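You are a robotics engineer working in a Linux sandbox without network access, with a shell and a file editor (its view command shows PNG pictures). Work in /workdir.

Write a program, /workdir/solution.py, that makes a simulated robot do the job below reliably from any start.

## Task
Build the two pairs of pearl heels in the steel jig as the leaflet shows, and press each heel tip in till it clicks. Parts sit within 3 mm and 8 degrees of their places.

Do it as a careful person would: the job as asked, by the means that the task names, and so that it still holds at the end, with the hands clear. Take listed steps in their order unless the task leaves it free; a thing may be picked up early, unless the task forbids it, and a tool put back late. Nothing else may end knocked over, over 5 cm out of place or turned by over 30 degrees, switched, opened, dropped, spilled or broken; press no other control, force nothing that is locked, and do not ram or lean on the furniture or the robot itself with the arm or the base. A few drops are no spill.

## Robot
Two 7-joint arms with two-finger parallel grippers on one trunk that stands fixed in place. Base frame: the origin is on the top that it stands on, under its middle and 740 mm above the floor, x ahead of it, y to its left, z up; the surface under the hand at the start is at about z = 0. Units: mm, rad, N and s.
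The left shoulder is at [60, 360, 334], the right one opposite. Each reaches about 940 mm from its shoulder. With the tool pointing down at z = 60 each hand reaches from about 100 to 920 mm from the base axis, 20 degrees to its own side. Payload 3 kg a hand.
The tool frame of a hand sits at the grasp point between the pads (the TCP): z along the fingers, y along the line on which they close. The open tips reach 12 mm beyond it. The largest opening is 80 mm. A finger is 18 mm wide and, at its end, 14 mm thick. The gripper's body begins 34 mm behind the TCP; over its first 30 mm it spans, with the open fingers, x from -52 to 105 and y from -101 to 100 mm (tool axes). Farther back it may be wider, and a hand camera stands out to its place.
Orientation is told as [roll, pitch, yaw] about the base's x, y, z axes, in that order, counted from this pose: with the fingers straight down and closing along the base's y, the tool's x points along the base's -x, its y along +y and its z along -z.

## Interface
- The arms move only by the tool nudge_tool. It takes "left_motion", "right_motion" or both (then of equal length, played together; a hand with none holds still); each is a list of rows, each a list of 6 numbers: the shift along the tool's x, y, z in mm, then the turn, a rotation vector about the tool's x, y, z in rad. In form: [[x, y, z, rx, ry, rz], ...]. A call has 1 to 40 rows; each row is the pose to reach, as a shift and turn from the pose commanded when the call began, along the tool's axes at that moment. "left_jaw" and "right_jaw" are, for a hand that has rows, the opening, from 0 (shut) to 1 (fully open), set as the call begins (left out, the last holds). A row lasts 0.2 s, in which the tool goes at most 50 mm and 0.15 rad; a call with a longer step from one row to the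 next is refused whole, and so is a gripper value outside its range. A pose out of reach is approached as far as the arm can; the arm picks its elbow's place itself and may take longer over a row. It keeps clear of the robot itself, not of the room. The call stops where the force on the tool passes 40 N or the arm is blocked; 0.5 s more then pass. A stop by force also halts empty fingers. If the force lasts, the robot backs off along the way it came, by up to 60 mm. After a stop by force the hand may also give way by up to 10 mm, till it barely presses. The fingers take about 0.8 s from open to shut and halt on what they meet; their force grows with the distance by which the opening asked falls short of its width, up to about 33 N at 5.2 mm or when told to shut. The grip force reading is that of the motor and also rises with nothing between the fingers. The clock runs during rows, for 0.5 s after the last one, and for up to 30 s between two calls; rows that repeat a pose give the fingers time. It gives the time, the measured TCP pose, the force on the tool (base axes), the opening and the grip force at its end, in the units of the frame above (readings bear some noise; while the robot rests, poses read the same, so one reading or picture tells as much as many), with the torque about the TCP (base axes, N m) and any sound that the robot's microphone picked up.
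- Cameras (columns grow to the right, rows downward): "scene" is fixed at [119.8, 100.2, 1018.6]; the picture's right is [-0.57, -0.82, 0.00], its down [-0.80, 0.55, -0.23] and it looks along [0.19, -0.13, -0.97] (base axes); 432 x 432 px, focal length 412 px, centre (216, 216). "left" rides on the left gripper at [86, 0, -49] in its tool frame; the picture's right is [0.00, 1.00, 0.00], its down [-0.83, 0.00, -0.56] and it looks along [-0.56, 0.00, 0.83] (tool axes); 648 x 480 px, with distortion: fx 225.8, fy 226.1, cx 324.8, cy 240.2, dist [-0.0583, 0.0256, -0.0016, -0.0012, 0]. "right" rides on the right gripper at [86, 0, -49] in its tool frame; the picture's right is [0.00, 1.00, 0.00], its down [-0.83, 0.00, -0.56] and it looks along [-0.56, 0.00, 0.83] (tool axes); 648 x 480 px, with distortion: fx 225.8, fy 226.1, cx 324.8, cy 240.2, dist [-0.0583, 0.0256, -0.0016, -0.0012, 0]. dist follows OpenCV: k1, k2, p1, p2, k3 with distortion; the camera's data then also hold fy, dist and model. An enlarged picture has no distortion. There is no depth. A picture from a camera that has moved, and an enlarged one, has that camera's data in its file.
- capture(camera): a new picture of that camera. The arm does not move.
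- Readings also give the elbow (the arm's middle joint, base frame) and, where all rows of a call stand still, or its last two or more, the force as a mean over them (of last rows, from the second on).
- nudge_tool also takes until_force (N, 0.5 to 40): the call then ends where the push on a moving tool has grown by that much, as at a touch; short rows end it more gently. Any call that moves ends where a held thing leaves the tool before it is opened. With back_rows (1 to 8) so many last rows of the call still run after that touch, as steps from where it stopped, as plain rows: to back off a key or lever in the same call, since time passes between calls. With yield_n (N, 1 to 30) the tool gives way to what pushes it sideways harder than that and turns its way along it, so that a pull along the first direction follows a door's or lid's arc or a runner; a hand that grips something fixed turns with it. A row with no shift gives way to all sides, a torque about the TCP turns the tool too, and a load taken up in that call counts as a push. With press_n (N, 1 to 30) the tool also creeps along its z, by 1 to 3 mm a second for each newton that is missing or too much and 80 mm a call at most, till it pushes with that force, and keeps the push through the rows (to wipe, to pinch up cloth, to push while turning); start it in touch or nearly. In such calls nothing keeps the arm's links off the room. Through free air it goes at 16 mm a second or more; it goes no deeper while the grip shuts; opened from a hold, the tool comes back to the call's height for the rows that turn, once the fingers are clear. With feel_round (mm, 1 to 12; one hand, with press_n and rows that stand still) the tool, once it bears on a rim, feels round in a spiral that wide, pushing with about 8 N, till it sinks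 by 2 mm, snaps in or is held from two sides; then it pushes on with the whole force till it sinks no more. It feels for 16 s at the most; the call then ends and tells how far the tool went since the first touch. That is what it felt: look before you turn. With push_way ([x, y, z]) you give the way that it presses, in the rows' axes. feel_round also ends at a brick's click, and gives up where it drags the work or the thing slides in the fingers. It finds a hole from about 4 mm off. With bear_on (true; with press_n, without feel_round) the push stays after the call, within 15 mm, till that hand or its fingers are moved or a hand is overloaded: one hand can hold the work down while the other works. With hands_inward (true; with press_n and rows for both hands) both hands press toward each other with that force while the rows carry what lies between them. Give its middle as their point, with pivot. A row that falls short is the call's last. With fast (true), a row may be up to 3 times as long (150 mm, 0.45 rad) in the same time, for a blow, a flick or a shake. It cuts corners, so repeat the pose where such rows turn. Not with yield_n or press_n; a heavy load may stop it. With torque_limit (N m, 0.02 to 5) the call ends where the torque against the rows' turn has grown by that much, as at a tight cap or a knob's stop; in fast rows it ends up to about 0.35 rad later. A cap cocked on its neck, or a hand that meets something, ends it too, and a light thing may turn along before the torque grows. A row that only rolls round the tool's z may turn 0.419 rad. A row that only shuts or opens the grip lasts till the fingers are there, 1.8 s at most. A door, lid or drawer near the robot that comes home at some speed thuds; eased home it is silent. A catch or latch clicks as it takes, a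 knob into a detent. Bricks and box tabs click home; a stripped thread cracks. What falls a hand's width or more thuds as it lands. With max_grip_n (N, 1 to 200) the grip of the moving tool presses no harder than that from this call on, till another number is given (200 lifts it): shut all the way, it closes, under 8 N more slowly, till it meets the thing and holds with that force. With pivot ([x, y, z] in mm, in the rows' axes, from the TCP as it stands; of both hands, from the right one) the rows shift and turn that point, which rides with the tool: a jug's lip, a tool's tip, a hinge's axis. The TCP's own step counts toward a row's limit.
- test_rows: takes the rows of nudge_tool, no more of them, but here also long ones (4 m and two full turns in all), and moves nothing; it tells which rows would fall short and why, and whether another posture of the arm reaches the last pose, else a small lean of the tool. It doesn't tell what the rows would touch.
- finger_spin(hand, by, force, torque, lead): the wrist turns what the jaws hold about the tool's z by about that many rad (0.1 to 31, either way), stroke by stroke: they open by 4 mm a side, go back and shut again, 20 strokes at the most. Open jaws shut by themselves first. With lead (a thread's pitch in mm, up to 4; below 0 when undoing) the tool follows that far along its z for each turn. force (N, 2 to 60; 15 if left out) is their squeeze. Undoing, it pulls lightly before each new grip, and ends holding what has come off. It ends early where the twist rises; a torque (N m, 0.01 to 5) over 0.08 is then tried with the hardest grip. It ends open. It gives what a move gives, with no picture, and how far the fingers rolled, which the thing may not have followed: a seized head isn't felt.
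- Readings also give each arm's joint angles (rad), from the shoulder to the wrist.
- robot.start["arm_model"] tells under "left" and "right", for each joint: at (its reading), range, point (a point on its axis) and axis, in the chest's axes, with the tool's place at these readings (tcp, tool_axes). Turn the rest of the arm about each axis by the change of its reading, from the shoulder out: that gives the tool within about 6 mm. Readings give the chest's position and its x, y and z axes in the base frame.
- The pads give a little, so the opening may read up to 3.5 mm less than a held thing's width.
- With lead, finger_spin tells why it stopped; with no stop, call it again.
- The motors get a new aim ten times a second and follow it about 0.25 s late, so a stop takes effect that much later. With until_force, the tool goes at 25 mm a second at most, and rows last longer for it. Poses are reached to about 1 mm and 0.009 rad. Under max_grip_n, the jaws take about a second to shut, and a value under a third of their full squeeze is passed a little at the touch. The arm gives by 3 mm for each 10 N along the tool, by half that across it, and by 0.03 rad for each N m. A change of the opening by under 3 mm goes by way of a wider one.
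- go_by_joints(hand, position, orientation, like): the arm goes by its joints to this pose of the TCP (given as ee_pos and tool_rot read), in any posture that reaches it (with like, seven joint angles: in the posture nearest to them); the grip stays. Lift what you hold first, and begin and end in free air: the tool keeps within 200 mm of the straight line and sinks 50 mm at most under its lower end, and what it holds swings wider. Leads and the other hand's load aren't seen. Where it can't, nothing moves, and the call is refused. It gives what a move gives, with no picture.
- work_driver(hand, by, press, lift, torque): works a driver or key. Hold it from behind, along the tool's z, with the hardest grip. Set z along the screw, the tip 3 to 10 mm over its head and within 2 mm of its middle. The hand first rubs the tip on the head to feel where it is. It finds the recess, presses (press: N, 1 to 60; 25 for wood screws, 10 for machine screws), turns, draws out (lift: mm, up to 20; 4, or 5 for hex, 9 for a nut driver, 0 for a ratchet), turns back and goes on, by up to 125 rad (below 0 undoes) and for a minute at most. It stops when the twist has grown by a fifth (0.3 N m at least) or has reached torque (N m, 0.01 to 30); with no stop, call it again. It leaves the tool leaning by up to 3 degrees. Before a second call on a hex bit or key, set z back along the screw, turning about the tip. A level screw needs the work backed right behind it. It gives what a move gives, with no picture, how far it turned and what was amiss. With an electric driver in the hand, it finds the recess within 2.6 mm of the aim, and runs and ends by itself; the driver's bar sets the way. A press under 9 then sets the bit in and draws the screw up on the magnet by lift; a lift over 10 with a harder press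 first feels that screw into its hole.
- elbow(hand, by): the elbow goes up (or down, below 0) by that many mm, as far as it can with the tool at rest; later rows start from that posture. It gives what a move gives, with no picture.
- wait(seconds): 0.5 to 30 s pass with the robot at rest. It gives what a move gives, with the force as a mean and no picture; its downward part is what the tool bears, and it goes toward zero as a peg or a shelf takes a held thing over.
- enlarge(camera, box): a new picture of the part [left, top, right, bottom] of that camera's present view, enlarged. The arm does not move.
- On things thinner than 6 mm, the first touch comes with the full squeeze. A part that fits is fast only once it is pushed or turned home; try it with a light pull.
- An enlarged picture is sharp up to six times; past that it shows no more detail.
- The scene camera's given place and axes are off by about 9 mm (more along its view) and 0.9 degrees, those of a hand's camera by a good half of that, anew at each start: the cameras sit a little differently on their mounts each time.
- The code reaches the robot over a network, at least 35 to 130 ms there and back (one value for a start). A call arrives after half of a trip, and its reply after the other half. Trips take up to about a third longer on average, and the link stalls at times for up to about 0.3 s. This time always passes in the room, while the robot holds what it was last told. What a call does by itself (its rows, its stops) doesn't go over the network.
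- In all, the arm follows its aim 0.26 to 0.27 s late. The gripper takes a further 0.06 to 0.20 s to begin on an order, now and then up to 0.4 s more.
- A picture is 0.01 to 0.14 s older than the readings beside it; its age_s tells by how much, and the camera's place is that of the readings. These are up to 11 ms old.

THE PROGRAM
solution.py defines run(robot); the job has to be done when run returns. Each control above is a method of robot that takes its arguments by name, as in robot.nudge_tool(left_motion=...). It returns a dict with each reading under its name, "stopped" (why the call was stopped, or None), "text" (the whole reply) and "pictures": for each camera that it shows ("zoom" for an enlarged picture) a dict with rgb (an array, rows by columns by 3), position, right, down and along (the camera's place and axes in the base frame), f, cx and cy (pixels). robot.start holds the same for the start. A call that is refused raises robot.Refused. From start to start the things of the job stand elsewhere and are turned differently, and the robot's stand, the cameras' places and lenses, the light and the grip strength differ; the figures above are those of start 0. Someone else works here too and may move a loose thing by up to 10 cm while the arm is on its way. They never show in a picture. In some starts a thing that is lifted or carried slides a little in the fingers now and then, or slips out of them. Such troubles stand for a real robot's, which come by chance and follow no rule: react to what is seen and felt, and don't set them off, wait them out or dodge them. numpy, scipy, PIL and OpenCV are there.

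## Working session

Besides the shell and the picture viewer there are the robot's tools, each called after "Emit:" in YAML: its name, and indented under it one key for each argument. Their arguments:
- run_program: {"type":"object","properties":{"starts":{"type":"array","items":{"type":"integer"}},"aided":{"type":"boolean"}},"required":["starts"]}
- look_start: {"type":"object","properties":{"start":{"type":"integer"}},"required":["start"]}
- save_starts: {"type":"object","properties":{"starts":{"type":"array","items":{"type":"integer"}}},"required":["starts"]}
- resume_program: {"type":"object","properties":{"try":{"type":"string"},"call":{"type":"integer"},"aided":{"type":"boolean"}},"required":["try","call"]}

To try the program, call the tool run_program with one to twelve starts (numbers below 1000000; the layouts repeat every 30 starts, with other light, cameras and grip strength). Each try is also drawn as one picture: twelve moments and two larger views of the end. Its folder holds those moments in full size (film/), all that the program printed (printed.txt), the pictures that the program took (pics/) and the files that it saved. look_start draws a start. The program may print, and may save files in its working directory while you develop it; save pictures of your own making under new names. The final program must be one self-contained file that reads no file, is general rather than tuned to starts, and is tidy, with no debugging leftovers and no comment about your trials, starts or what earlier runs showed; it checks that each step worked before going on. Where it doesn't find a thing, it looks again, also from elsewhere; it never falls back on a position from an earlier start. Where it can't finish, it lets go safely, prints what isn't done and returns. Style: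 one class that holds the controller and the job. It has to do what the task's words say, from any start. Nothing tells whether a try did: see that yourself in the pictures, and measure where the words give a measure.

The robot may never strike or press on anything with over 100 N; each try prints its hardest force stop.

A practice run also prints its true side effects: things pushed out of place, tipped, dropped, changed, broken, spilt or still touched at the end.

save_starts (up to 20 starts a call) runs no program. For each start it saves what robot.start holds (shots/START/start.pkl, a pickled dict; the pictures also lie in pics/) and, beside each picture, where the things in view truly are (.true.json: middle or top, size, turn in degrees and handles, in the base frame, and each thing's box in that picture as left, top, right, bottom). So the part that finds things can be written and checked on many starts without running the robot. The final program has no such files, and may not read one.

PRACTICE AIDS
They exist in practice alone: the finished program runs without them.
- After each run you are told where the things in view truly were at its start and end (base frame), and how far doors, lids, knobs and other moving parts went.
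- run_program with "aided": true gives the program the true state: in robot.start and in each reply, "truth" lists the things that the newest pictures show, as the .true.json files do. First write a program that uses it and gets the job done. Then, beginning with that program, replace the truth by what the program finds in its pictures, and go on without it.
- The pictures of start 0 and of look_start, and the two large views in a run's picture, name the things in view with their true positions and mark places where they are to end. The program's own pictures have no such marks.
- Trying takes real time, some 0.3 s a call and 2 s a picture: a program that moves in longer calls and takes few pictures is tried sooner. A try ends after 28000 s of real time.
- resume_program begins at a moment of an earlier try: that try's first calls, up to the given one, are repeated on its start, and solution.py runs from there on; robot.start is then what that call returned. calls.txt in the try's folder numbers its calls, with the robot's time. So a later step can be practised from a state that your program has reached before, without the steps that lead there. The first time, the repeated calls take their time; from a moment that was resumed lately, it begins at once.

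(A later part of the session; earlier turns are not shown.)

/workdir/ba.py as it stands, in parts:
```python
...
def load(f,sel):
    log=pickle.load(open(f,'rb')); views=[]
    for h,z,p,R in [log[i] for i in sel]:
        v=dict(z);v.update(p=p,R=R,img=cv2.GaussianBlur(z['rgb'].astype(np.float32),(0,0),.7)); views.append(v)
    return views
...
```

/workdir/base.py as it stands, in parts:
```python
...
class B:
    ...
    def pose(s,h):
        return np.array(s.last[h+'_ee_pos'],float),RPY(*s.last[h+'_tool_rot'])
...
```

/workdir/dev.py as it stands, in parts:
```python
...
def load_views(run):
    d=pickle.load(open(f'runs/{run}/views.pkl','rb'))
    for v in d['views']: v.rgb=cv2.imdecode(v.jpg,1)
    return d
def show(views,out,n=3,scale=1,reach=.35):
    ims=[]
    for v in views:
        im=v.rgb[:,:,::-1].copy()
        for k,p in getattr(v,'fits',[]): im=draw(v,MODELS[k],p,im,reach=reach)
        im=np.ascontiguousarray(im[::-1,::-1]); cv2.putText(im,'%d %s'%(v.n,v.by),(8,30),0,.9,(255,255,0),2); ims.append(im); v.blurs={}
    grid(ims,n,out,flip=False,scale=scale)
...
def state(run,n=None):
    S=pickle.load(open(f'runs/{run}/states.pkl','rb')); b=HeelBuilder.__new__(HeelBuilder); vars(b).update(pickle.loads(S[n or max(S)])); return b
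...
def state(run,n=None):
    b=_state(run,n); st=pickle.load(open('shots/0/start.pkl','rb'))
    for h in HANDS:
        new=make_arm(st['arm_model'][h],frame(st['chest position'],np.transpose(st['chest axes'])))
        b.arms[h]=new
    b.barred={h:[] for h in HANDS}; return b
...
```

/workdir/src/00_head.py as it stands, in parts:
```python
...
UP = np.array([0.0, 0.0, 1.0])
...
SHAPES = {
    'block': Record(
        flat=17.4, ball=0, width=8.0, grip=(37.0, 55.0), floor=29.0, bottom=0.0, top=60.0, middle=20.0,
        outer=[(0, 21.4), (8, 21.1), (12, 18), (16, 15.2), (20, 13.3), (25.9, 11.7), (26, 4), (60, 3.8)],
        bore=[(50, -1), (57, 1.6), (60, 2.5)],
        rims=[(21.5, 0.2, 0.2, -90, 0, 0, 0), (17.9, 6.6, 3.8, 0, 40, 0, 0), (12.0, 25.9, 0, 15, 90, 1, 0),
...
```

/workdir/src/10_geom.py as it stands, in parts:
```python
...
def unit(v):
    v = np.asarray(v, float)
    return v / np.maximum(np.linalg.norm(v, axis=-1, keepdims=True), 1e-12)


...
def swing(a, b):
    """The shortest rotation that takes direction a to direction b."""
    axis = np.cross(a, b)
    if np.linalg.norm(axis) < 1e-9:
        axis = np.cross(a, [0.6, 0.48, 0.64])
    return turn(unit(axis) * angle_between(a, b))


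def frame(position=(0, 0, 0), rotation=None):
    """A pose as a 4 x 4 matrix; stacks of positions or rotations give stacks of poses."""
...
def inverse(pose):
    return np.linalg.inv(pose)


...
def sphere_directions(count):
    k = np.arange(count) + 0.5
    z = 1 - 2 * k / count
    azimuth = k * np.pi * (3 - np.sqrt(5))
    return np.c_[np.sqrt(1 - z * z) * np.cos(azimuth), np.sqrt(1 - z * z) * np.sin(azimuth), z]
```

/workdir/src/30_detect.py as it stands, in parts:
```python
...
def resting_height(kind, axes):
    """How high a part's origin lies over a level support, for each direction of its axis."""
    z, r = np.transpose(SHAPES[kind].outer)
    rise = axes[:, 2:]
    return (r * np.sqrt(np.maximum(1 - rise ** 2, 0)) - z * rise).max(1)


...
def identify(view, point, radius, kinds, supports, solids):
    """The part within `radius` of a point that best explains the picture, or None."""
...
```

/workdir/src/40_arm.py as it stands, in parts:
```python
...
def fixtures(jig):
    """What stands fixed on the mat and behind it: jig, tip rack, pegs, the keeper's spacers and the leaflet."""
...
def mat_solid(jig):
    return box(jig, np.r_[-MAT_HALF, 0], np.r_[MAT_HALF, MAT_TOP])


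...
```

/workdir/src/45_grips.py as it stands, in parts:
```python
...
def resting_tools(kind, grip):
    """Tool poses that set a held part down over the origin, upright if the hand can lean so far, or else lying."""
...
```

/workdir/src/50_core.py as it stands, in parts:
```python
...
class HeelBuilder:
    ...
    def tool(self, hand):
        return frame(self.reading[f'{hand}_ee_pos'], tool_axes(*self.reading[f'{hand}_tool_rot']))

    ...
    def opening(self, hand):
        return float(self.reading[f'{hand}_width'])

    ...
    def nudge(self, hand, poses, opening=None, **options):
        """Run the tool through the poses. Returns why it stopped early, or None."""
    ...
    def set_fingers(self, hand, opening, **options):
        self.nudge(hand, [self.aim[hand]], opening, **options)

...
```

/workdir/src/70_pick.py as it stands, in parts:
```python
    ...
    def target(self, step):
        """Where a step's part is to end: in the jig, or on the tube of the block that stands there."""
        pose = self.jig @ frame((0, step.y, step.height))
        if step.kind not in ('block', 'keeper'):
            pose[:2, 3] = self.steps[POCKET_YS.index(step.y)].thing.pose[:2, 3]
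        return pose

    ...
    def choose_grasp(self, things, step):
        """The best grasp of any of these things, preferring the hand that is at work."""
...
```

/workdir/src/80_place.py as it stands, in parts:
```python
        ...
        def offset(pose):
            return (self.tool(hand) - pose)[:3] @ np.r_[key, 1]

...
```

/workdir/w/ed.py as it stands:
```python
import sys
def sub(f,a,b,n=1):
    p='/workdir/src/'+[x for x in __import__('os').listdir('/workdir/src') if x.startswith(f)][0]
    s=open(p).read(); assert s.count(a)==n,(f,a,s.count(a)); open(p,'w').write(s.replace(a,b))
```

View /workdir/v/a.png

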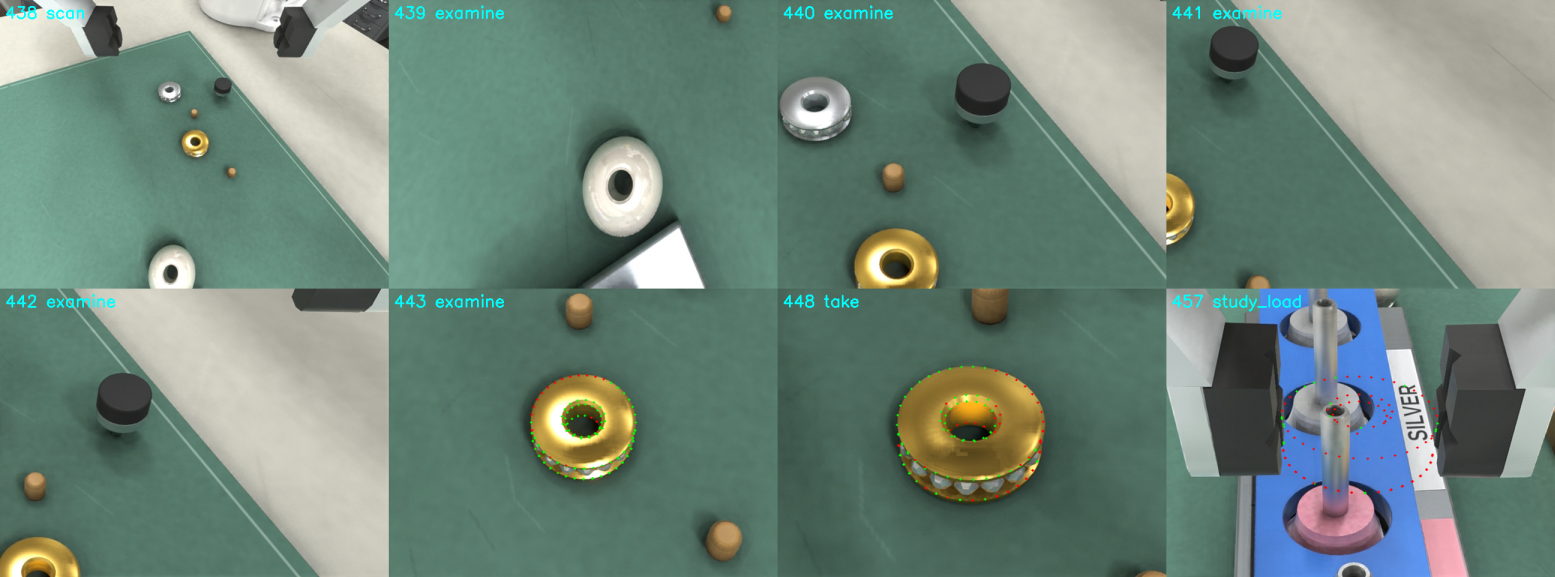

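```bash
cd /workdir && cat > w/p.py <<'E'
from ed import sub
sub('00',"flat=17.4, ball=0","flat=17.6, ball=0")
sub('00',"rims=[(21.5, 0.2, 0.2, -90, 0, 0, 0), (17.9, 6.6","rims=[(21.7, 0.2, 0.2, -90, 0, 0, 0), (18.1, 6.6")
sub('00',"flanks=[(21.7, z, 0, 2)","flanks=[(21.9, z, 0, 2)")
sub('45',"(0, 3, 6, 7.5, 9, 10.5)","(0, 3, 6, 8, 9.5, 10.5)")
sub('50',"""    def set_fingers(self, hand, opening, **options):
        self.nudge(hand, [self.aim[hand]], opening, **options)""","""    def set_fingers(self, hand, opening):
        return self.nudge(hand, [self.aim[hand]], opening)""")
sub('70',"""        self.set_fingers(hand, 0)
        if not -5.8 < self.opening(hand) - width < 2.5:""","""        stopped = self.set_fingers(hand, 0)
        if stopped or self.reading[f'{hand}_finger_force'] < 5 or not -5.8 < self.opening(hand) - width < 2.5:""")
sub('80',"""            if offset(tool)[2] > inside:
                return False""","""            if offset(tool)[2] > inside or np.linalg.norm(offset(tool)[:2]) > 3:
                return False""")
sub('80',"return offset(tool)[2] < play + 1.5","return -3 < offset(tool)[2] < play + 1.5")
E
cd w && python p.py; cd ..; grep -n "set_fingers(.*=" src/*.py; grep -h "^in " runs/023*/log.txt runs/019*/log.txt | sed 's/[][]//g' | awk '{print $4}' | sort -n | head -5; for s in 3 6 12 16 1; do echo "## $s"; grep -B4 -A9 SETBACK runs/023_start$s/log.txt | cut -c1-170 | grep -E "SETBACK|^take|REFUSED|short|^led"; done; grep -l " w 0.2 31.5" runs/*/log.txt
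```

```text
-4.29
-1.55
-1.44
-1.43
-1.3
## 3
take ring gold trust 0.83 sup 0.02 [192.81   4.84  12.93] [0.01 0.12 0.25] [ 0. -0.  1.] cost 3.07 True
SETBACK the gold ring has moved
take ring gold trust 0.85 sup 0.56 [268.89  17.2   13.05] [-0.14  0.1   0.25] [ 0. -0.  1.] cost 2.85 True
409 right hand would fall short: row 1 (row 1: joint 3 at its end (1 is at the shoulder); short by 20.0 mm and 0.0 rad; another posture of the arm reaches the last pose)
SETBACK the right hand does not get there that way
take pearl grey trust 0.61 sup 0.47 [  36.19 -145.84   13.25] [-0.02  0.02  0.08] [ 0. -0.  1.] cost 6.79 True
431 go_by_joints REFUSED it found no way there; nothing moved {'hand': 'left', 'position': [294.295, -331.368, 181.496], 'orientation': [0.362, 0.009, -3.038], 'like': [0
432 left hand would fall short: row 8 (row 8: joint 7 at its end (1 is at the shoulder); short by 10.0 mm and 1.484 rad; another posture of the arm reaches the last pose)
SETBACK the left hand does not get there that way
## 6
135 right hand would fall short: row 1 (row 1: the arm would meet the robot's body; short by 13.0 mm and 0.0 rad; another posture of the arm reaches the last pose)
SETBACK the right hand does not get there that way
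take block pink trust 0.81 sup 0.50 [ 206.62 -422.67   29.18] [-0.08 -0.02  0.49] [-0.  0.  1.] cost 5.11 True
## 12
take block pink trust 0.80 sup 0.00 [ 287.3  -472.57   29.19] [ 0.03  0.11 -0.  ] [-0.   -0.01  1.  ] cost 3.60 True
SETBACK the pink block has moved
take block pink trust 0.82 sup 0.46 [ 347.16 -424.48   29.39] [ 0.    0.03 -0.17] [ 0. -0.  1.] cost 3.20 True
221 go_by_joints REFUSED it found no way there; nothing moved {'hand': 'right', 'position': [129.249, -234.59, 156.864], 'orientation': [0.303, -0.609, -1.976], 'like': [
led None [ 0.55 -0.71  1.34] [-0.21 -0.6   0.3   0.06  0.23 -0.49 -0.33]
224 right hand would fall short: row 1 (row 1: the arm would meet the robot's body; short by 96.0 mm and 0.0 rad; no clear posture reaches the last pose from here; it doe
SETBACK the right hand does not get there that way
take block silver trust 0.74 sup 0.45 [ 162.59 -240.89   24.56] [-0.04 -0.17  0.24] [-0.25 -0.    0.97] cost 7.73 True
SETBACK the black tip is no longer there
take tip black trust 0.73 sup 0.41 [276.11 -59.82  17.62] [-0.01 -0.51 -0.19] [ 1.    0.02 -0.03] cost 3.59 True
## 16
take block silver trust 0.92 sup -0.00 [ 239.9  -509.01   29.07] [-0.01 -0.    0.1 ] [-0. -0.  1.] cost 4.73 True
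SETBACK the silver block has moved
## 1
take block pink trust 0.74 sup -0.01 [ 454.01 -267.84   29.31] [-0.23  0.08  0.44] [ 0. -0.  1.] cost 1.99 True
SETBACK the pink block has moved
take block pink trust 0.74 sup 0.44 [ 474.27 -185.47   29.32] [-0.16 -0.08  0.27] [0. 0. 1.] cost 1.94 True
runs/019_start15/log.txt
```

```bash
cd /workdir && export OMP_NUM_THREADS=1 OPENBLAS_NUM_THREADS=1; grep -B6 -A22 "tip is no longer" runs/023_start12/log.txt | cut -c1-170; grep "^tip" runs/023_start12/log.txt; grep -B9 -A3 " w 0.2 31.5" runs/019_start15/log.txt | cut -c1-170; cat src/30_detect.py | sed -n 45,258p
```

```text
press 20 [-0.63  0.39  0.29] True
  755 nu l t 1159 [350.8, -123.5, 126.5] [0.003, 0.0, -1.051] F [0.1, -1.3, -0.9] w 0.0 30.0   
  756 nu l t 1161 [350.6, -124.6, 150.7] [0.003, 0.0, -1.051] F [0.1, 1.0, -1.3] w 0.0 30.2   
  757 nu l t 1162 [350.5, -124.7, 150.4] [-0.007, 0.002, -1.049] F [0.0, 0.0, 1.0] w 79.9 0.0 {'left_jaw': 1.0}  
== CHECKPOINT 757 done cpu 378
  758 go l t 1167 [391.4, -96.7, 146.2] [0.002, 0.389, 0.007] F [1.0, -1.2, -0.3] w 79.9 0.0   
SETBACK the black tip is no longer there
  762 nu l t 1170 [391.5, -96.6, 150.1] [0.0, 0.388, 0.003] F [-0.3, -0.1, -0.4] w 79.9 0.2   
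  763 go l t 1171 [451.3, -100.5, 277.9] [0.0, 0.405, 0.002] F [0.3, 0.7, -0.4] w 79.9 0.1   
  766 go l t 1182 [258.0, -84.9, 145.5] [-0.143, 0.145, -2.688] F [-0.4, 0.5, -0.2] w 79.9 0.1   
== CHECKPOINT 774 taken cpu 409
  775 go l t 1210 [276.8, -60.6, 137.9] [0.004, 0.002, 0.026] F [-0.1, 0.2, 0.3] w 79.9 0.1   
  780 nu l t 1214 [275.6, -60.7, 138.0] [-0.002, 0.028, 0.024] F [-0.9, -0.6, 0.2] w 79.9 0.2   
  782 nu l t 1217 [276.6, -60.2, 73.0] [-0.002, 0.028, 0.024] F [0.1, -0.4, -0.6] w 32.7 0.0 {'until_force': 10, 'left_jaw': 0.4}  
take tip black trust 0.73 sup 0.41 [276.11 -59.82  17.62] [-0.01 -0.51 -0.19] [ 1.    0.02 -0.03] cost 3.59 True
  784 nu l t 1219 [275.8, -60.1, 50.7] [-0.002, 0.028, 0.024] F [-0.4, 1.2, -0.5] w 32.7 0.0 {'until_force': 8}  
  785 nu l t 1220 [276.6, -61.4, 41.5] [-0.002, 0.028, 0.024] F [-0.4, 0.5, -1.1] w 32.7 0.1 {'until_force': 8}  
  786 nu l t 1222 [276.5, -60.6, 34.5] [-0.002, 0.028, 0.024] F [0.3, 0.8, -0.1] w 32.7 0.0 {'until_force': 8}  
  787 nu l t 1223 [276.7, -59.4, 27.4] [-0.002, 0.028, 0.024] F [-0.4, -0.5, -0.3] w 32.7 0.1 {'until_force': 5}  
at [ 0.3   0.92 -0.52]
  788 nu l t 1224 [276.7, -59.3, 27.3] [-0.002, 0.028, 0.024] F [-0.5, -0.1, -0.6] w 16.3 39.6 {'left_jaw': 0.0}  
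  789 nu l t 1227 [276.8, -60.6, 136.8] [-0.002, 0.028, 0.024] F [0.0, 0.3, 0.8] w 16.3 39.5   
  790 go l t 1230 [430.1, 145.1, 137.3] [0.0, 0.005, 0.524] F [0.6, -0.2, -0.1] w 16.3 40.3   
  791 nu l t 1234 [430.2, 143.8, 47.3] [0.0, 0.005, 0.524] F [0.3, 0.0, 0.2] w 16.3 40.4 {'until_force': 8}  
  792 nu l t 1238 [431.3, 144.4, 27.3] [-0.002, 0.005, 0.524] F [0.5, 0.3, 1.1] w 16.3 40.5 {'until_force': 4} stopped in row 16 (left hand): FORCE 
  793 nu l t 1239 [431.2, 144.4, 27.3] [-0.002, 0.005, 0.524] F [-0.3, -0.3, -0.6] w 26.5 0.1 {'left_jaw': 0.33}  
  794 nu l t 1242 [430.6, 143.8, 148.7] [0.0, 0.005, 0.524] F [0.1, -0.1, 0.7] w 26.5 0.2   
  795 nu l t 1243 [430.5, 143.9, 148.8] [0.0, 0.005, 0.524] F [-0.9, 0.5, 0.4] w 80.0 0.1 {'left_jaw': 1.0}  
  796 go l t 1246 [480.9, 111.8, 277.0] [-0.005, 0.41, -0.529] F [0.6, 0.4, 0.3] w 80.0 0.1   
tip black [ 467.18 -348.79   26.39] [ 0. -0.  1.] 0.78
tip black [ 346.13 -305.92   26.4 ] [ 0. -0.  1.] 0.78
tip black [233.61  96.71  26.37] [-0.  0.  1.] 0.70
tip black [276.49 -59.41  17.89] [-0.35 -0.07 -0.94] 0.43
tip black [385.36 -96.58  28.92] [0.99 0.   0.14] 0.61
  376 go l t 597 [47.4, -216.4, 124.7] [0.003, -0.262, -1.67] F [-0.8, -0.3, 0.0] w 60.7 0.1   
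  383 nu l t 602 [46.2, -216.5, 124.7] [0.004, -0.262, -1.695] F [-0.9, -0.4, 0.3] w 60.7 0.1   
  385 nu l t 606 [47.1, -217.1, 60.3] [0.003, -0.262, -1.703] F [-0.8, 0.6, 0.4] w 38.7 0.0 {'until_force': 10, 'left_jaw': 0.49}  
take ring gold trust 0.78 share 0.39 sup -0.00 [  45.81 -216.74    4.05] [0.02 0.1  0.26] [0. 0. 1.] cost 7.70
  387 nu l t 608 [47.1, -216.0, 36.7] [0.003, -0.262, -1.703] F [0.1, -0.1, -0.3] w 38.7 0.0 {'until_force': 8}  
  388 nu l t 609 [46.0, -217.4, 35.1] [0.003, -0.262, -1.703] F [0.0, 0.4, -0.3] w 38.7 0.0 {'until_force': 8}  
  389 nu l t 610 [46.0, -216.3, 25.0] [0.003, -0.262, -1.703] F [0.6, -0.6, 0.3] w 38.7 0.1 {'until_force': 8}  
  390 nu l t 612 [46.2, -216.9, 17.5] [0.003, -0.262, -1.703] F [0.1, 0.1, -0.2] w 38.7 0.0 {'until_force': 5}  
at [ 0.39 -0.08  2.27]
  391 nu l t 613 [46.2, -216.8, 17.4] [0.003, -0.262, -1.703] F [-0.6, 0.0, 0.2] w 0.2 31.5 {'left_jaw': 0.0}  
  392 nu l t 614 [46.3, -216.8, 17.4] [0.003, -0.262, -1.703] F [0.4, 0.0, 0.5] w 38.9 0.0 {'left_jaw': 0.48}  
SETBACK the fingers missed
  393 nu l t 617 [47.2, -216.0, 137.8] [0.003, -0.262, -1.703] F [-0.1, 0.7, -0.6] w 38.9 0.1   
def pixel_scale(view, point):
    """Pixels for each mm at a point."""
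    return view.f / np.linalg.norm(point - view.pose[:3, 3])


def edge_field(view, point, blur):
    """For each pixel, twice the direction of the edges within about `blur` mm, weighted by their clarity."""
    scale = pixel_scale(view, point)
    image, sigma = smoothed(view, 0.3 * scale)
    across, down = (cv2.Sobel(image, cv2.CV_32F, *order) * sigma / 4 for order in ((1, 0), (0, 1)))
    xx, yy, xy = dot(across, across), dot(down, down), dot(across, down)
    return cv2.GaussianBlur(np.stack([xx - yy, 2 * xy], -1) / (xx + yy + 20)[..., None], (0, 0), blur * scale)


def edge_weights(view, points, across):
    """Twice the direction in which a contour is crossed in the picture, to be matched with edge_field()."""
    way = unit(project(view, points + 0.1 * across) - project(view, points))
    return np.c_[way[:, 0] ** 2 - way[:, 1] ** 2, 2 * way[:, 0] * way[:, 1]]


def support(view, kind, pose, blur):
    """How well the picture's edges follow a thing's contour: about 0 by chance, 1 at best."""
    found = measure(view, MODELS[kind], pose[None], blur)
    edges = sample(edge_field(view, pose[:3, 3], blur), project(view, found.points))
    return dot(edges, edge_weights(view, found.points, found.across)) @ found.length / max(found.length.sum(), 1)


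def likely_poses(view, kind, axes, places, supports, spacing, count):
    """The poses, out of a part resting with each of the axes at each of the places, that meet the most edges."""
    centre, middle = places.mean(0), SHAPES[kind].middle
    field = edge_field(view, centre, 0.45 * spacing)
    heights = resting_height(kind, axes)[:, None] * UP
    poses = frame(centre * (1, 1, 0) + heights - middle * axes * (1, 1, 0), [swing(UP, axis) for axis in axes])
    shifts = (places - centre) * (1, 1, 0) + ground_height(supports, places)[:, None] * UP
    points, across, seen, _, length = MODELS[kind](np.einsum('hji,hj->hi', poses[:, :3, :3], view.pose[:3, 3] - poses[:, :3, 3]))
    scores = np.zeros((len(axes), len(places)))
    for k, pose in enumerate(poses):
        some = np.flatnonzero(seen[k])[::1 + int(spacing > 2)]
        contour = carry(pose, points[k, some])
        weights = edge_weights(view, contour, across[k, some] @ pose[:3, :3].T) * length[some, None]
        local, moves = (contour - view.pose[:3, 3]) @ view.pose[:3, :3], shifts @ view.pose[:3, :3]
        local = local.astype(np.float32) + moves.astype(np.float32)[:, None]
        edges = sample(field, local[..., :2] * (np.float32(view.f) / local[..., 2:]) + view.centre.astype(np.float32))
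        scores[k] = edges.reshape(len(places), -1) @ weights.ravel() / np.sqrt(length[some].sum())
    axis, place = np.unravel_index(np.argsort(-scores, None)[:40 * count], scores.shape)
    marks = np.c_[places[place, :2], axes[axis] * SHAPES[kind].top * 0.7]
    chosen = []
    for k, mark in enumerate(marks):
        if len(chosen) < count and (not chosen or np.linalg.norm(marks[chosen] - mark, axis=1).min() > 1.5 * spacing):
            chosen.append(k)
    return shifted(poses[axis[chosen]], shifts[place[chosen]])


def places_round(point, radius, spacing):
    steps = np.arange(-(radius // spacing), radius // spacing + 1) * spacing
    x, y = (one.ravel() for one in np.meshgrid(steps, steps))
    return (point + np.c_[x, y, 0 * x])[np.hypot(x, y) <= radius]


def best_fit(views, kind, starts, prior, reaches=(2.5, 1.8, 1.2, 0.8, 0.6)):
    """The best of many start poses, drawn onto the pictures; the poorer ones are dropped on the way."""
    poses = np.array(starts).reshape(-1, 4, 4)
    for count, reach in enumerate(reaches):
        if kind == 'block' and count == len(reaches) - 3:
            poses = (poses[:2, None] @ spins(36)).reshape(-1, 4, 4)
        poses, explained, share = fit(views, MODELS[kind], poses, [reach] * 2, prior)
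        order = np.argsort(-explained * share)[:max(len(poses) // 2, 4)]
        poses, explained, share = poses[order], explained[order], share[order]
    return Record(kind=kind, pose=poses[0], share=share[0], merit=explained[0] * share[0] / len(views))


def refine(view, model, starts, prior, reaches=(3, 2) + FINE):
    """The best of a few start poses that are near the truth, drawn onto a picture, and the share that it explains."""
    poses, explained, share = fit([view], model, starts, np.repeat(reaches, 2), prior)
    best = np.argmax(explained * share)
    return poses[best], share[best]


def tilted_axes(kind):
    """The directions that a resting part's axis may have."""
    axes = sphere_directions({'ring': 150, 'pearl': 300, 'block': 250, 'tip': 100}[kind])
    if kind == 'block':
        leaning = sphere_directions(1200)
        return np.vstack([leaning[leaning[:, 2] > 0.9], axes[(axes[:, 2] < 0.2) & (axes[:, 2] > -0.5)]])
    return axes[axes[:, 2] > {'ring': 0.6, 'pearl': 0.0, 'tip': -1.0}[kind]]


def outline_mask(view, solids, grow):
    """The pixels that the solids cover, each grown by `grow` mm."""
    mask = np.zeros(view.rgb.shape[:2], np.uint8)
    around = np.arange(16) * np.pi / 8
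    for solid in solids:
        section = np.c_[np.cos(around), np.sin(around)] if solid.round else np.array([(1, 1), (1, -1), (-1, -1), (-1, 1)])
        corners = carry(solid.pose, np.vstack([np.c_[section, np.full(len(section), z)] for z in (-1, 1)]) * (solid.half + grow))
        pixels = np.clip(project(view, corners), -2e4, 2e4)
        cv2.fillConvexPoly(mask, cv2.convexHull(pixels.astype(np.int32)), 1)
    return mask > 0


def busy_spots(view, jig, known):
    """Pixels round which the picture has edges that the mat, the table and the known solids don't account for."""
    rows, columns = view.rgb.shape[:2]
    grid = np.stack(np.meshgrid(np.arange(columns), np.arange(rows)), -1)
    ground = on_level(view, grid, MAT_TOP)
    scale = view.f / np.linalg.norm(ground[rows // 2, columns // 2] - view.pose[:3, 3])
    image, sigma = smoothed(view, 0.7 * scale)
    slopes = np.stack([cv2.Sobel(image, cv2.CV_32F, *order) for order in ((1, 0), (0, 1))], -1) * sigma / 4
    power = (slopes ** 2).mean(2).sum(-1)
    local = (ground - jig[:3, 3]) @ jig[:3, :3]
    outside = (abs(local[..., :2]) - MAT_HALF).max(-1)
    table = (on_level(view, grid, 0) - jig[:3, 3]) @ jig[:3, :3]
    border = (outside > -8.5) & ((abs(table[..., :2]) - MAT_HALF).max(-1) < 6)
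    bench = (local[..., 0] > -345) & (local[..., 0] < 300) & (abs(local[..., 1]) < 560)
    clear = unhidden(view, ground[::4, ::4].reshape(-1, 3)).reshape(ground[::4, ::4].shape[:2])
    clear = cv2.resize(cv2.erode(clear.astype(np.uint8), np.ones((5, 5))), (columns, rows)) > 0
    busy = power ** 2 / (power ** 2 + 3.0 ** 4) * (bench & clear & ~border & ~outline_mask(view, known, 2.5))
    busy = cv2.GaussianBlur(busy.astype(np.float32), (0, 0), 8 * scale)
    peaks = (busy > 0.09) & (busy == cv2.dilate(busy, np.ones((int(14 * scale) | 1,) * 2)))
    return grid[peaks][np.argsort(-busy[peaks])]


def surface_colours(view, found):
    """Colours all over a part's body, as colour_features() gives them."""
    z, r = np.transpose(SHAPES[found.kind].outer)
    body = z[r > 5]
    heights, around = np.meshgrid(np.linspace(body[0], min(body[-1], 20), 12) * 0.85, np.arange(24) * np.pi / 12)
    radii = 0.85 * np.minimum(np.interp(heights, z, r), SHAPES[found.kind].flat)
    points = carry(found.pose, np.stack([radii * np.cos(around), radii * np.sin(around), heights], -1).reshape(-1, 3))
    return colour_features(sample(view.rgb, project(view, points[unhidden(view, points)]))).reshape(-1, 3)


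def straightness(view, found):
    """How far the edges under a fitted contour all run one way: 0 for a circle, 1 for a line."""
    edges = measure(view, MODELS[found.kind], found.pose[None], 0.4)
    weights = edges.length * edges.clarity
    return np.linalg.norm(weights @ edge_weights(view, edges.points, edges.across)) / max(weights.sum(), 1e-6)


def believable(view, found, solids):
    """Whether a fitted part shows enough of its contour, little green within it, and has room to be there."""
    colours, balls = surface_colours(view, found), balls_of(found.kind)
    found.trust = (found.share + support(view, found.kind, found.pose, 0.3)) / 2
    return (found.trust > 0.33 and len(colours) > 100 and found.merit > 2.8 * width_of(found.kind) * found.share ** 2
            and np.mean(colours[:, 1] > 0.155) < 0.25 + 2 * max(found.trust - SURE, 0) and straightness(view, found) < 0.8
            and room_gaps(solids, carry(found.pose[None], balls[:, :3]), balls[:, 3])[0] > -4.5)


def identify(view, point, radius, kinds, supports, solids):
    """The part within `radius` of a point that best explains the picture, or None."""
    found = [best_fit([view], kind, likely_poses(view, kind, UP[None], places_round(point, radius, 1.5), supports, 1.5, 4),
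                      upright(kind, supports, 0.5)) for kind in kinds]
    found = [one for one in found if believable(view, one, solids)]
    best = max(found, key=lambda one: one.merit, default=None)
    if best is None or best.share < 0.62:
        for kind in kinds:
            starts = likely_poses(view, kind, tilted_axes(kind), places_round(point, radius, 2.5), supports, 2.5, 16)
            one = best_fit([view], kind, starts, resting(kind, supports, 3))
            found += [one] * int(believable(view, one, solids))
            one.merit /= 1.15
    return max(found, key=lambda one: one.merit, default=None)


def shows_turn(view, kind, pose):
    """Whether a picture tells all that matters of a thing's turn about its axis: a block must show its flat side."""
    x, y, _ = (view.pose[:3, 3] - pose[:3, 3]) @ pose[:3, :3]
    return kind != 'block' or abs(np.arctan2(y, -x)) < 1.13


def refit(views, thing):
    """A part's pose from close pictures; it is taken to stand upright unless a lean fits clearly better."""
    free = best_fit(views, thing.kind, thing.pose, resting(thing.kind, thing.supports, 3), FINE)
    start = frame(free.pose[:3, 3], swing(free.pose[:3, 2], UP) @ free.pose[:3, :3])
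    standing = best_fit(views, thing.kind, start, upright(thing.kind, thing.supports, 1), FINE)
    pose = (standing if 1.15 * standing.merit > free.merit else free).pose
    return pose if shows_turn(views[-1], thing.kind, thing.pose) else spun_toward(pose, thing.pose[:3, 1])


def mat_colour(views):
    colours = np.concatenate([colour_features(view.rgb[::4, ::4]).reshape(-1, 3) for view in views])
    return np.median(colours[colours[:, 1] > 0.13], 0)


def colour_of(view, found, mat):
    """The name of a part's colour, judged against that of the mat."""
    brightness, green, blue = np.median(surface_colours(view, found), 0) - mat * (1, 0, 1)
    return {'block': 'pink' if green < -0.12 else 'silver', 'ring': 'gold' if blue < -0.42 else 'silver',
            'pearl': 'white' if brightness - 2 * blue > 0.33 else 'grey', 'tip': 'black'}[found.kind]


def fit_keeper(view, starts, rough, reaches, doubt):
    """The lying keeper in a picture, or None. It is taken to be level unless a lean fits `doubt` times better."""
    flat = frame(rough[:3, 3], swing(rough[:3, 2], UP) @ rough[:3, :3])
    level, leaning = (best_fit([view], 'keeper', starts, held_near(near, 10, lean), reaches) for near, lean in ((flat, 0.001), (rough, 0.1)))
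    found = level if doubt * level.merit > leaning.merit else leaning
    return found if found.share > 0.3 else None


def locate_keeper(view, jig):
    """The keeper, fitted to the largest blue patch in front of the leaflet, or None."""
    corner, pixel = jig[:2, 3] - (200, 400), 2.0
    image, valid = top_view(view, corner, (385, 800), pixel, 27)
    blue = cv2.morphologyEx((valid & (colour_features(image)[..., 2] > 0.35)).astype(np.uint8), cv2.MORPH_OPEN, np.ones((2, 2)))
    _, labels, stats, _ = cv2.connectedComponentsWithStats(blue)
    areas = stats[1:, cv2.CC_STAT_AREA] * pixel ** 2
    if not len(areas) or areas.max() < 4000:
        return None
    cells = np.argwhere(labels == 1 + areas.argmax()) * pixel + corner
    along = np.linalg.eigh(np.cov(cells.T))[1][:, 1]
    axes = turn(UP * (np.arctan2(*(along * np.sign(along @ jig[:2, 1]))[::-1]) - np.pi / 2))
    local = cells @ axes[:2, :2]
    rough = frame(axes @ np.r_[(local.min(0) + local.max(0)) / 2, 25], axes)
    sight = unit(view.pose[:3, 3] - rough[:3, 3])
    starts = [shifted(rough, sight * rise + axes[:, 1] * y) for rise in (-12, 0, 12) for y in (-4, 0, 4)]
    return fit_keeper(view, starts, rough, (5, 3, 2, 1.2, 0.8), 2.5)
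```

```bash
cd /workdir && export OMP_NUM_THREADS=1 OPENBLAS_NUM_THREADS=1; cat > w/a.py <<'E'
from dev import *
d=load_views('023_start12'); b=state('023_start12',min(pickle.load(open('runs/023_start12/states.pkl','rb'))))
T=[t for t in b.things if t.kind=='tip'][3:]
V=[]
for t in T:
    c=[v for v in d['views'] if v.by=='examine' and v.n<130 and np.linalg.norm((v.point-t.pose[:3,3])[:2])<30]
    for v in c[:3]: v.fits=[('tip',t.pose)]; V.append(v)
show(V,'v/a.png',3,.8)
E
./py w/a.py
```

```text
(no output)
```

View /workdir/v/a.png

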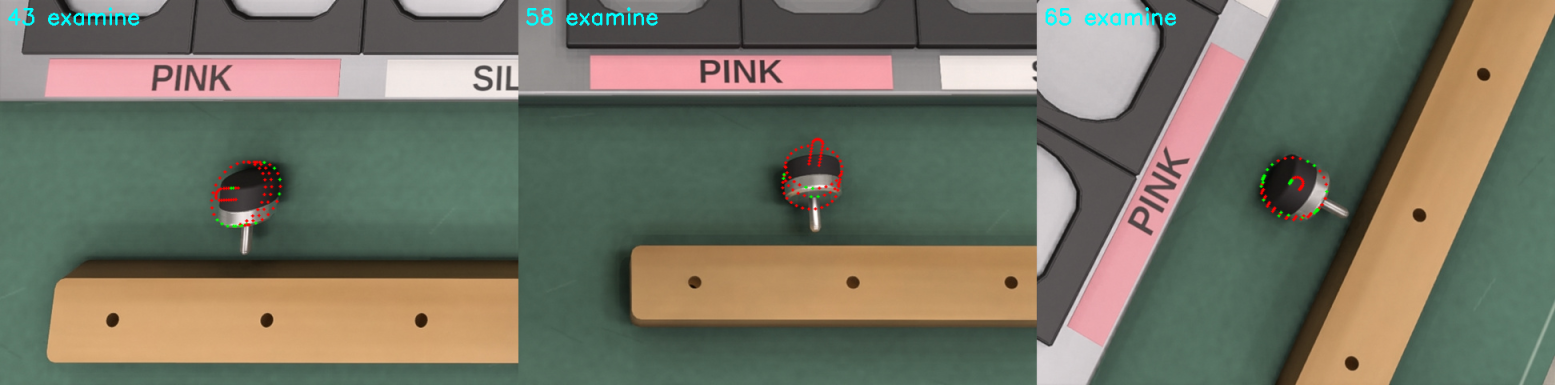

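```bash
cd /workdir && export OMP_NUM_THREADS=1 OPENBLAS_NUM_THREADS=1; cat > w/p.py <<'E'
from ed import sub
sub('30','''    axes = sphere_directions({'ring': 150, 'pearl': 300, 'block': 250, 'tip': 100}[kind])
    if kind == 'block':
        leaning = sphere_directions(1200)
        return np.vstack([leaning[leaning[:, 2] > 0.9], axes[(axes[:, 2] < 0.2) & (axes[:, 2] > -0.5)]])
    return axes[axes[:, 2] > {'ring': 0.6, 'pearl': 0.0, 'tip': -1.0}[kind]]
''','''    bands = {'block': ((1200, 0.9, 1), (250, -0.5, 0.2)), 'ring': ((150, 0.6, 1),), 'pearl': ((300, 0, 1),),
             'tip': ((200, 0.95, 1), (400, -0.07, 0.07), (200, 0.07, 0.6), (200, -1, -0.97))}[kind]
    spheres = [(sphere_directions(count), low, high) for count, low, high in bands]
    return np.vstack([axes[(axes[:, 2] > low) & (axes[:, 2] < high)] for axes, low, high in spheres])
''')
sub('45',"""    return poses[good], lean[good], (3 * (1 - covered) + 1.2 * abs(lean) + 0.06 * abs(x) + 0.03 * z)[good]""",
"""    costs = 3 * (1 - covered) + 1.2 * abs(lean) + 8 * np.maximum(abs(lean) - 2.4, 0) + 0.06 * abs(x) + 0.03 * z
    return poses[good], lean[good], costs[good]""")
E
cd w && python p.py; cd ..; cat > w/a.py <<'E'
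from dev import *
d=load_views('023_start12'); b=state('023_start12',min(pickle.load(open('runs/023_start12/states.pkl','rb'))))
V=[]
sup=[mat_solid(b.jig)]; fixed=fixtures(b.jig)
for v in d['views']:
    if v.by=='examine' and np.linalg.norm((v.point-(276,-60,0))[:2])<30 and v.n<790:
        f=identify(v,v.point,26,tuple(SHAPES),sup,fixed); print(v.n,f and (f.kind,f.pose[:3,3],f.pose[:3,2],f.share,f.trust))
        v.fits=[(f.kind,f.pose)] if f else []; V.append(v)
t=[t for t in b.things if t.kind=='tip'][4]
c=[v for v in d['views'] if v.by=='examine' and v.n<130 and np.linalg.norm((v.point-t.pose[:3,3])[:2])<55]
for v in c[:2]: v.fits=[('tip',t.pose)]; V.append(v)
show(V,'v/a.png',4,.6)
# upside-down tip
for kind,axis in (('tip',-UP),('tip',unit((1,.3,.5))),('tip',unit((1,.3,0))),('block',unit((1,.3,-.29))),('block',unit((-1,.3,-.29))),('block',unit((0,1,0)))):
    pose=frame((430,150,9+resting_height(kind,axis[None])[0]),swing(UP,axis))
    th=Record(kind=kind,colour='black',pose=pose,trust=.8,tries=0,placed=False); b.things=[th]
    for step in (b.steps[13 if kind=='tip' else 0],None):
        if kind=='tip':
            for s in b.steps[:4]: s.thing=Record(pose=b.target(s))
        p=b.choose_grasp([th],step)
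        if p is None: print(kind,axis,bool(step),None); continue
        g=inverse(p.tool)@pose; T=resting_tools(kind,g)[0]
        print(kind,axis,bool(step),p.hand,'%.1f'%p.cost,p.tool[:3,3],p.tool[:3,2],'grip axis',g[:3,2],'rest rise %.2f'%(T@g)[2,2])
E
./py w/a.py
```

```text
43 ('tip', array([275.23, -62.43,  18.47]), array([ 0.98,  0.13, -0.13]), np.float64(0.39313414465697794), np.float64(0.3710741155337297))
58 ('tip', array([275.98, -59.81,  16.68]), array([ 1.  ,  0.01, -0.04]), np.float64(0.6398846824996247), np.float64(0.6250479419174937))
65 ('tip', array([275.65, -60.32,  16.91]), array([1.  , 0.01, 0.  ]), np.float64(0.6573518989912817), np.float64(0.6640384286830413))
588 ('tip', array([276.06, -60.07,  17.76]), array([1.  , 0.02, 0.01]), np.float64(0.649601003051902), np.float64(0.5985522099903791))
765 ('tip', array([275.74, -59.34,  17.06]), array([1.  , 0.02, 0.01]), np.float64(0.7040672830758071), np.float64(0.6881990224122478))
768 ('tip', array([276.75, -60.6 ,  16.87]), array([ 1.  ,  0.02, -0.  ]), np.float64(0.7942130497024257), np.float64(0.7484262826691257))
774 ('tip', array([276.87, -60.5 ,  17.07]), array([ 1.  ,  0.02, -0.  ]), np.float64(0.787348186624646), np.float64(0.7417552892385088))
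778 ('tip', array([276.11, -59.82,  17.62]), array([ 1.  ,  0.02, -0.03]), np.float64(0.7780344715764934), np.float64(0.7239696305329355))
tip [-0. -0. -1.] True None
tip [-0. -0. -1.] False right 6.3 [428.78 150.71  24.9 ] [ 0.61 -0.35 -0.71] grip axis [-0.71  0.    0.71] rest rise -0.29
tip [0.86 0.26 0.43] True right 3.5 [434.62 151.39  23.84] [-0.32 -0.1  -0.94] grip axis [-0.71  0.   -0.71] rest rise 0.02
tip [0.86 0.26 0.43] False right 2.6 [434.62 151.39  23.84] [-0.32 -0.1  -0.94] grip axis [-0.71  0.   -0.71] rest rise 0.02
tip [0.96 0.29 0.  ] True right 4.0 [430.  150.   23.7] [-0. -0. -1.] grip axis [ 1. -0. -0.] rest rise 0.00
tip [0.96 0.29 0.  ] False right 3.0 [430.  150.   23.7] [-0.  0. -1.] grip axis [-1.  0. -0.] rest rise 0.00
block [ 0.92  0.28 -0.27] True None
block [ 0.92  0.28 -0.27] False right 3.6 [473.99 163.2   24.94] [-0.26 -0.08 -0.96] grip axis [-1. -0. -0.] rest rise -0.31
block [-0.92  0.28 -0.27] True None
block [-0.92  0.28 -0.27] False right 3.6 [387.52 162.74  22.16] [ 0.01 -0.   -1.  ] grip axis [-0.97 -0.    0.26] rest rise -0.29
block [0. 1. 0.] True right 4.8 [430.  196.   30.4] [ 0.   -0.5  -0.87] grip axis [ 0.87 -0.   -0.5 ] rest rise 1.00
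block [0. 1. 0.] False right 3.0 [430.  196.   30.4] [ 0.   -0.5  -0.87] grip axis [-0.87  0.   -0.5 ] rest rise -0.31
```

View /workdir/v/a.png

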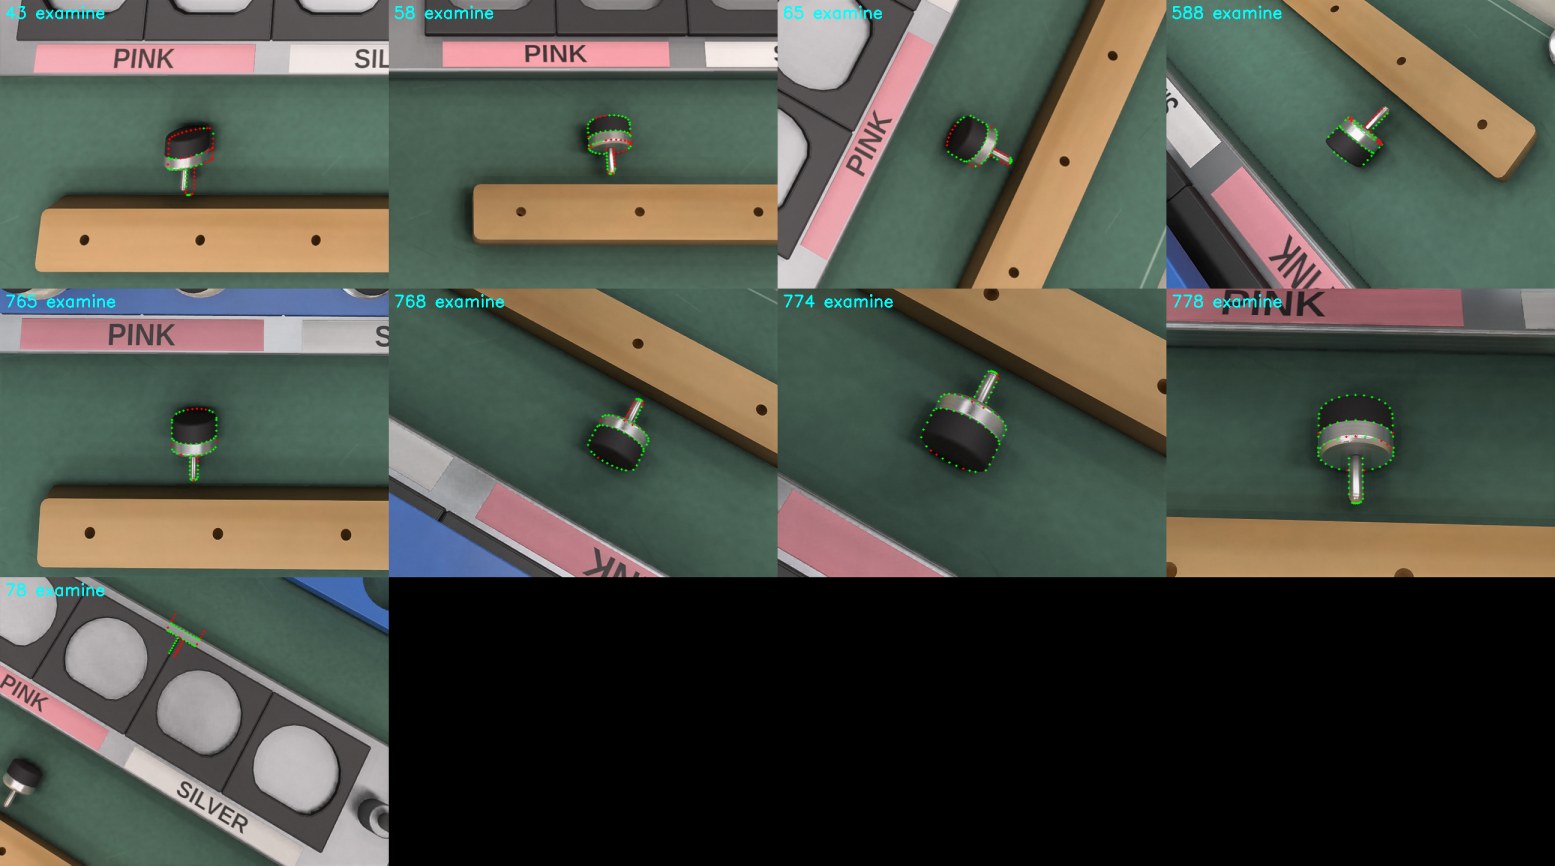

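```bash
cd /workdir && export OMP_NUM_THREADS=1 OPENBLAS_NUM_THREADS=1; cat > w/p.py <<'E'
from ed import sub
sub('45',"""1.2 * abs(lean) + 8 * np.maximum(abs(lean) - 2.4, 0) + 0.06""","""1.2 * abs(lean) + 3 * (abs(lean + 0.1) > shape.righting) + 0.06""")
sub('00',"flat=17.6, ball=0, width=8.0,","flat=17.6, ball=0, righting=1.5, width=8.0,")
sub('00',"flat=99, ball=0, width=25.0,","flat=99, ball=0, righting=2.5, width=25.0,")
sub('00',"flat=99, ball=14.98, width=30.0,","flat=99, ball=14.98, righting=2.5, width=30.0,")
sub('00',"flat=99, ball=0, width=18.0,","flat=99, ball=0, righting=2.5, width=18.0,")
sub('00',"# floor: the fingers stay above this z.","# floor: the fingers stay above this z. righting: up to this lean of the grip, setting the part down rights it.")
sub('45',"""    if kind in ('ring', 'pearl'):
        costs = np.arccos(np.minimum(abs(rises), 1))
    else:
        costs = np.where(rises > 0.999, np.arccos(np.minimum(rises, 1)), 1 + abs(rises + 0.3 * (kind == 'block')))
""","""    rises = abs(rises) if kind in ('ring', 'pearl') else rises
    stands = rises > {'block': 0.72, 'tip': 0.999}.get(kind, 0)
    costs = np.where(stands, np.arccos(np.clip(rises, 0, 1)), 1.5 + abs(rises + 0.3 * (kind == 'block')))
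""")
sub('45',"""    rises = parts[:, 2, 2]
    rises = abs(rises) if kind in ('ring', 'pearl') else rises
""","""    rises = abs(parts[:, 2, 2]) if kind in ('ring', 'pearl') else parts[:, 2, 2]
""")
sub('45',"np.arange(-60, 61, 2)","np.arange(-60, 67, 2)")
E
cd w && python p.py; cd ..; sed -i '/^for v in d\[.views.\]:/,/^show/d' w/a.py; ./py w/a.py
```

```text
tip [-0. -0. -1.] True None
tip [-0. -0. -1.] False right 6.3 [428.78 150.71  24.9 ] [ 0.61 -0.35 -0.71] grip axis [-0.71  0.    0.71] rest rise -0.29
tip [0.86 0.26 0.43] True right 3.5 [434.62 151.39  23.84] [-0.32 -0.1  -0.94] grip axis [-0.71  0.   -0.71] rest rise 0.02
tip [0.86 0.26 0.43] False right 2.6 [434.62 151.39  23.84] [-0.32 -0.1  -0.94] grip axis [-0.71  0.   -0.71] rest rise 0.02
tip [0.96 0.29 0.  ] True right 4.0 [430.  150.   23.7] [-0. -0. -1.] grip axis [ 1. -0. -0.] rest rise 0.00
tip [0.96 0.29 0.  ] False right 3.0 [430.  150.   23.7] [-0.  0. -1.] grip axis [-1.  0. -0.] rest rise 0.00
block [ 0.92  0.28 -0.27] True left 8.3 [471.23 165.27  30.04] [-0.41 -0.38 -0.83] grip axis [ 0.97 -0.   -0.26] rest rise 0.99
block [ 0.92  0.28 -0.27] False right 3.7 [473.99 163.2   24.94] [-0.26 -0.08 -0.96] grip axis [ 1.  0. -0.] rest rise 0.91
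block [-0.92  0.28 -0.27] True None
block [-0.92  0.28 -0.27] False right 3.7 [386.01 163.2   24.94] [ 0.26 -0.08 -0.96] grip axis [ 1. -0. -0.] rest rise 0.91
block [0. 1. 0.] True right 4.8 [430.  196.   30.4] [ 0.   -0.5  -0.87] grip axis [ 0.87 -0.   -0.5 ] rest rise 1.00
block [0. 1. 0.] False right 3.0 [430.  196.   30.4] [ 0.   -0.5  -0.87] grip axis [-0.87  0.   -0.5 ] rest rise 0.97
```

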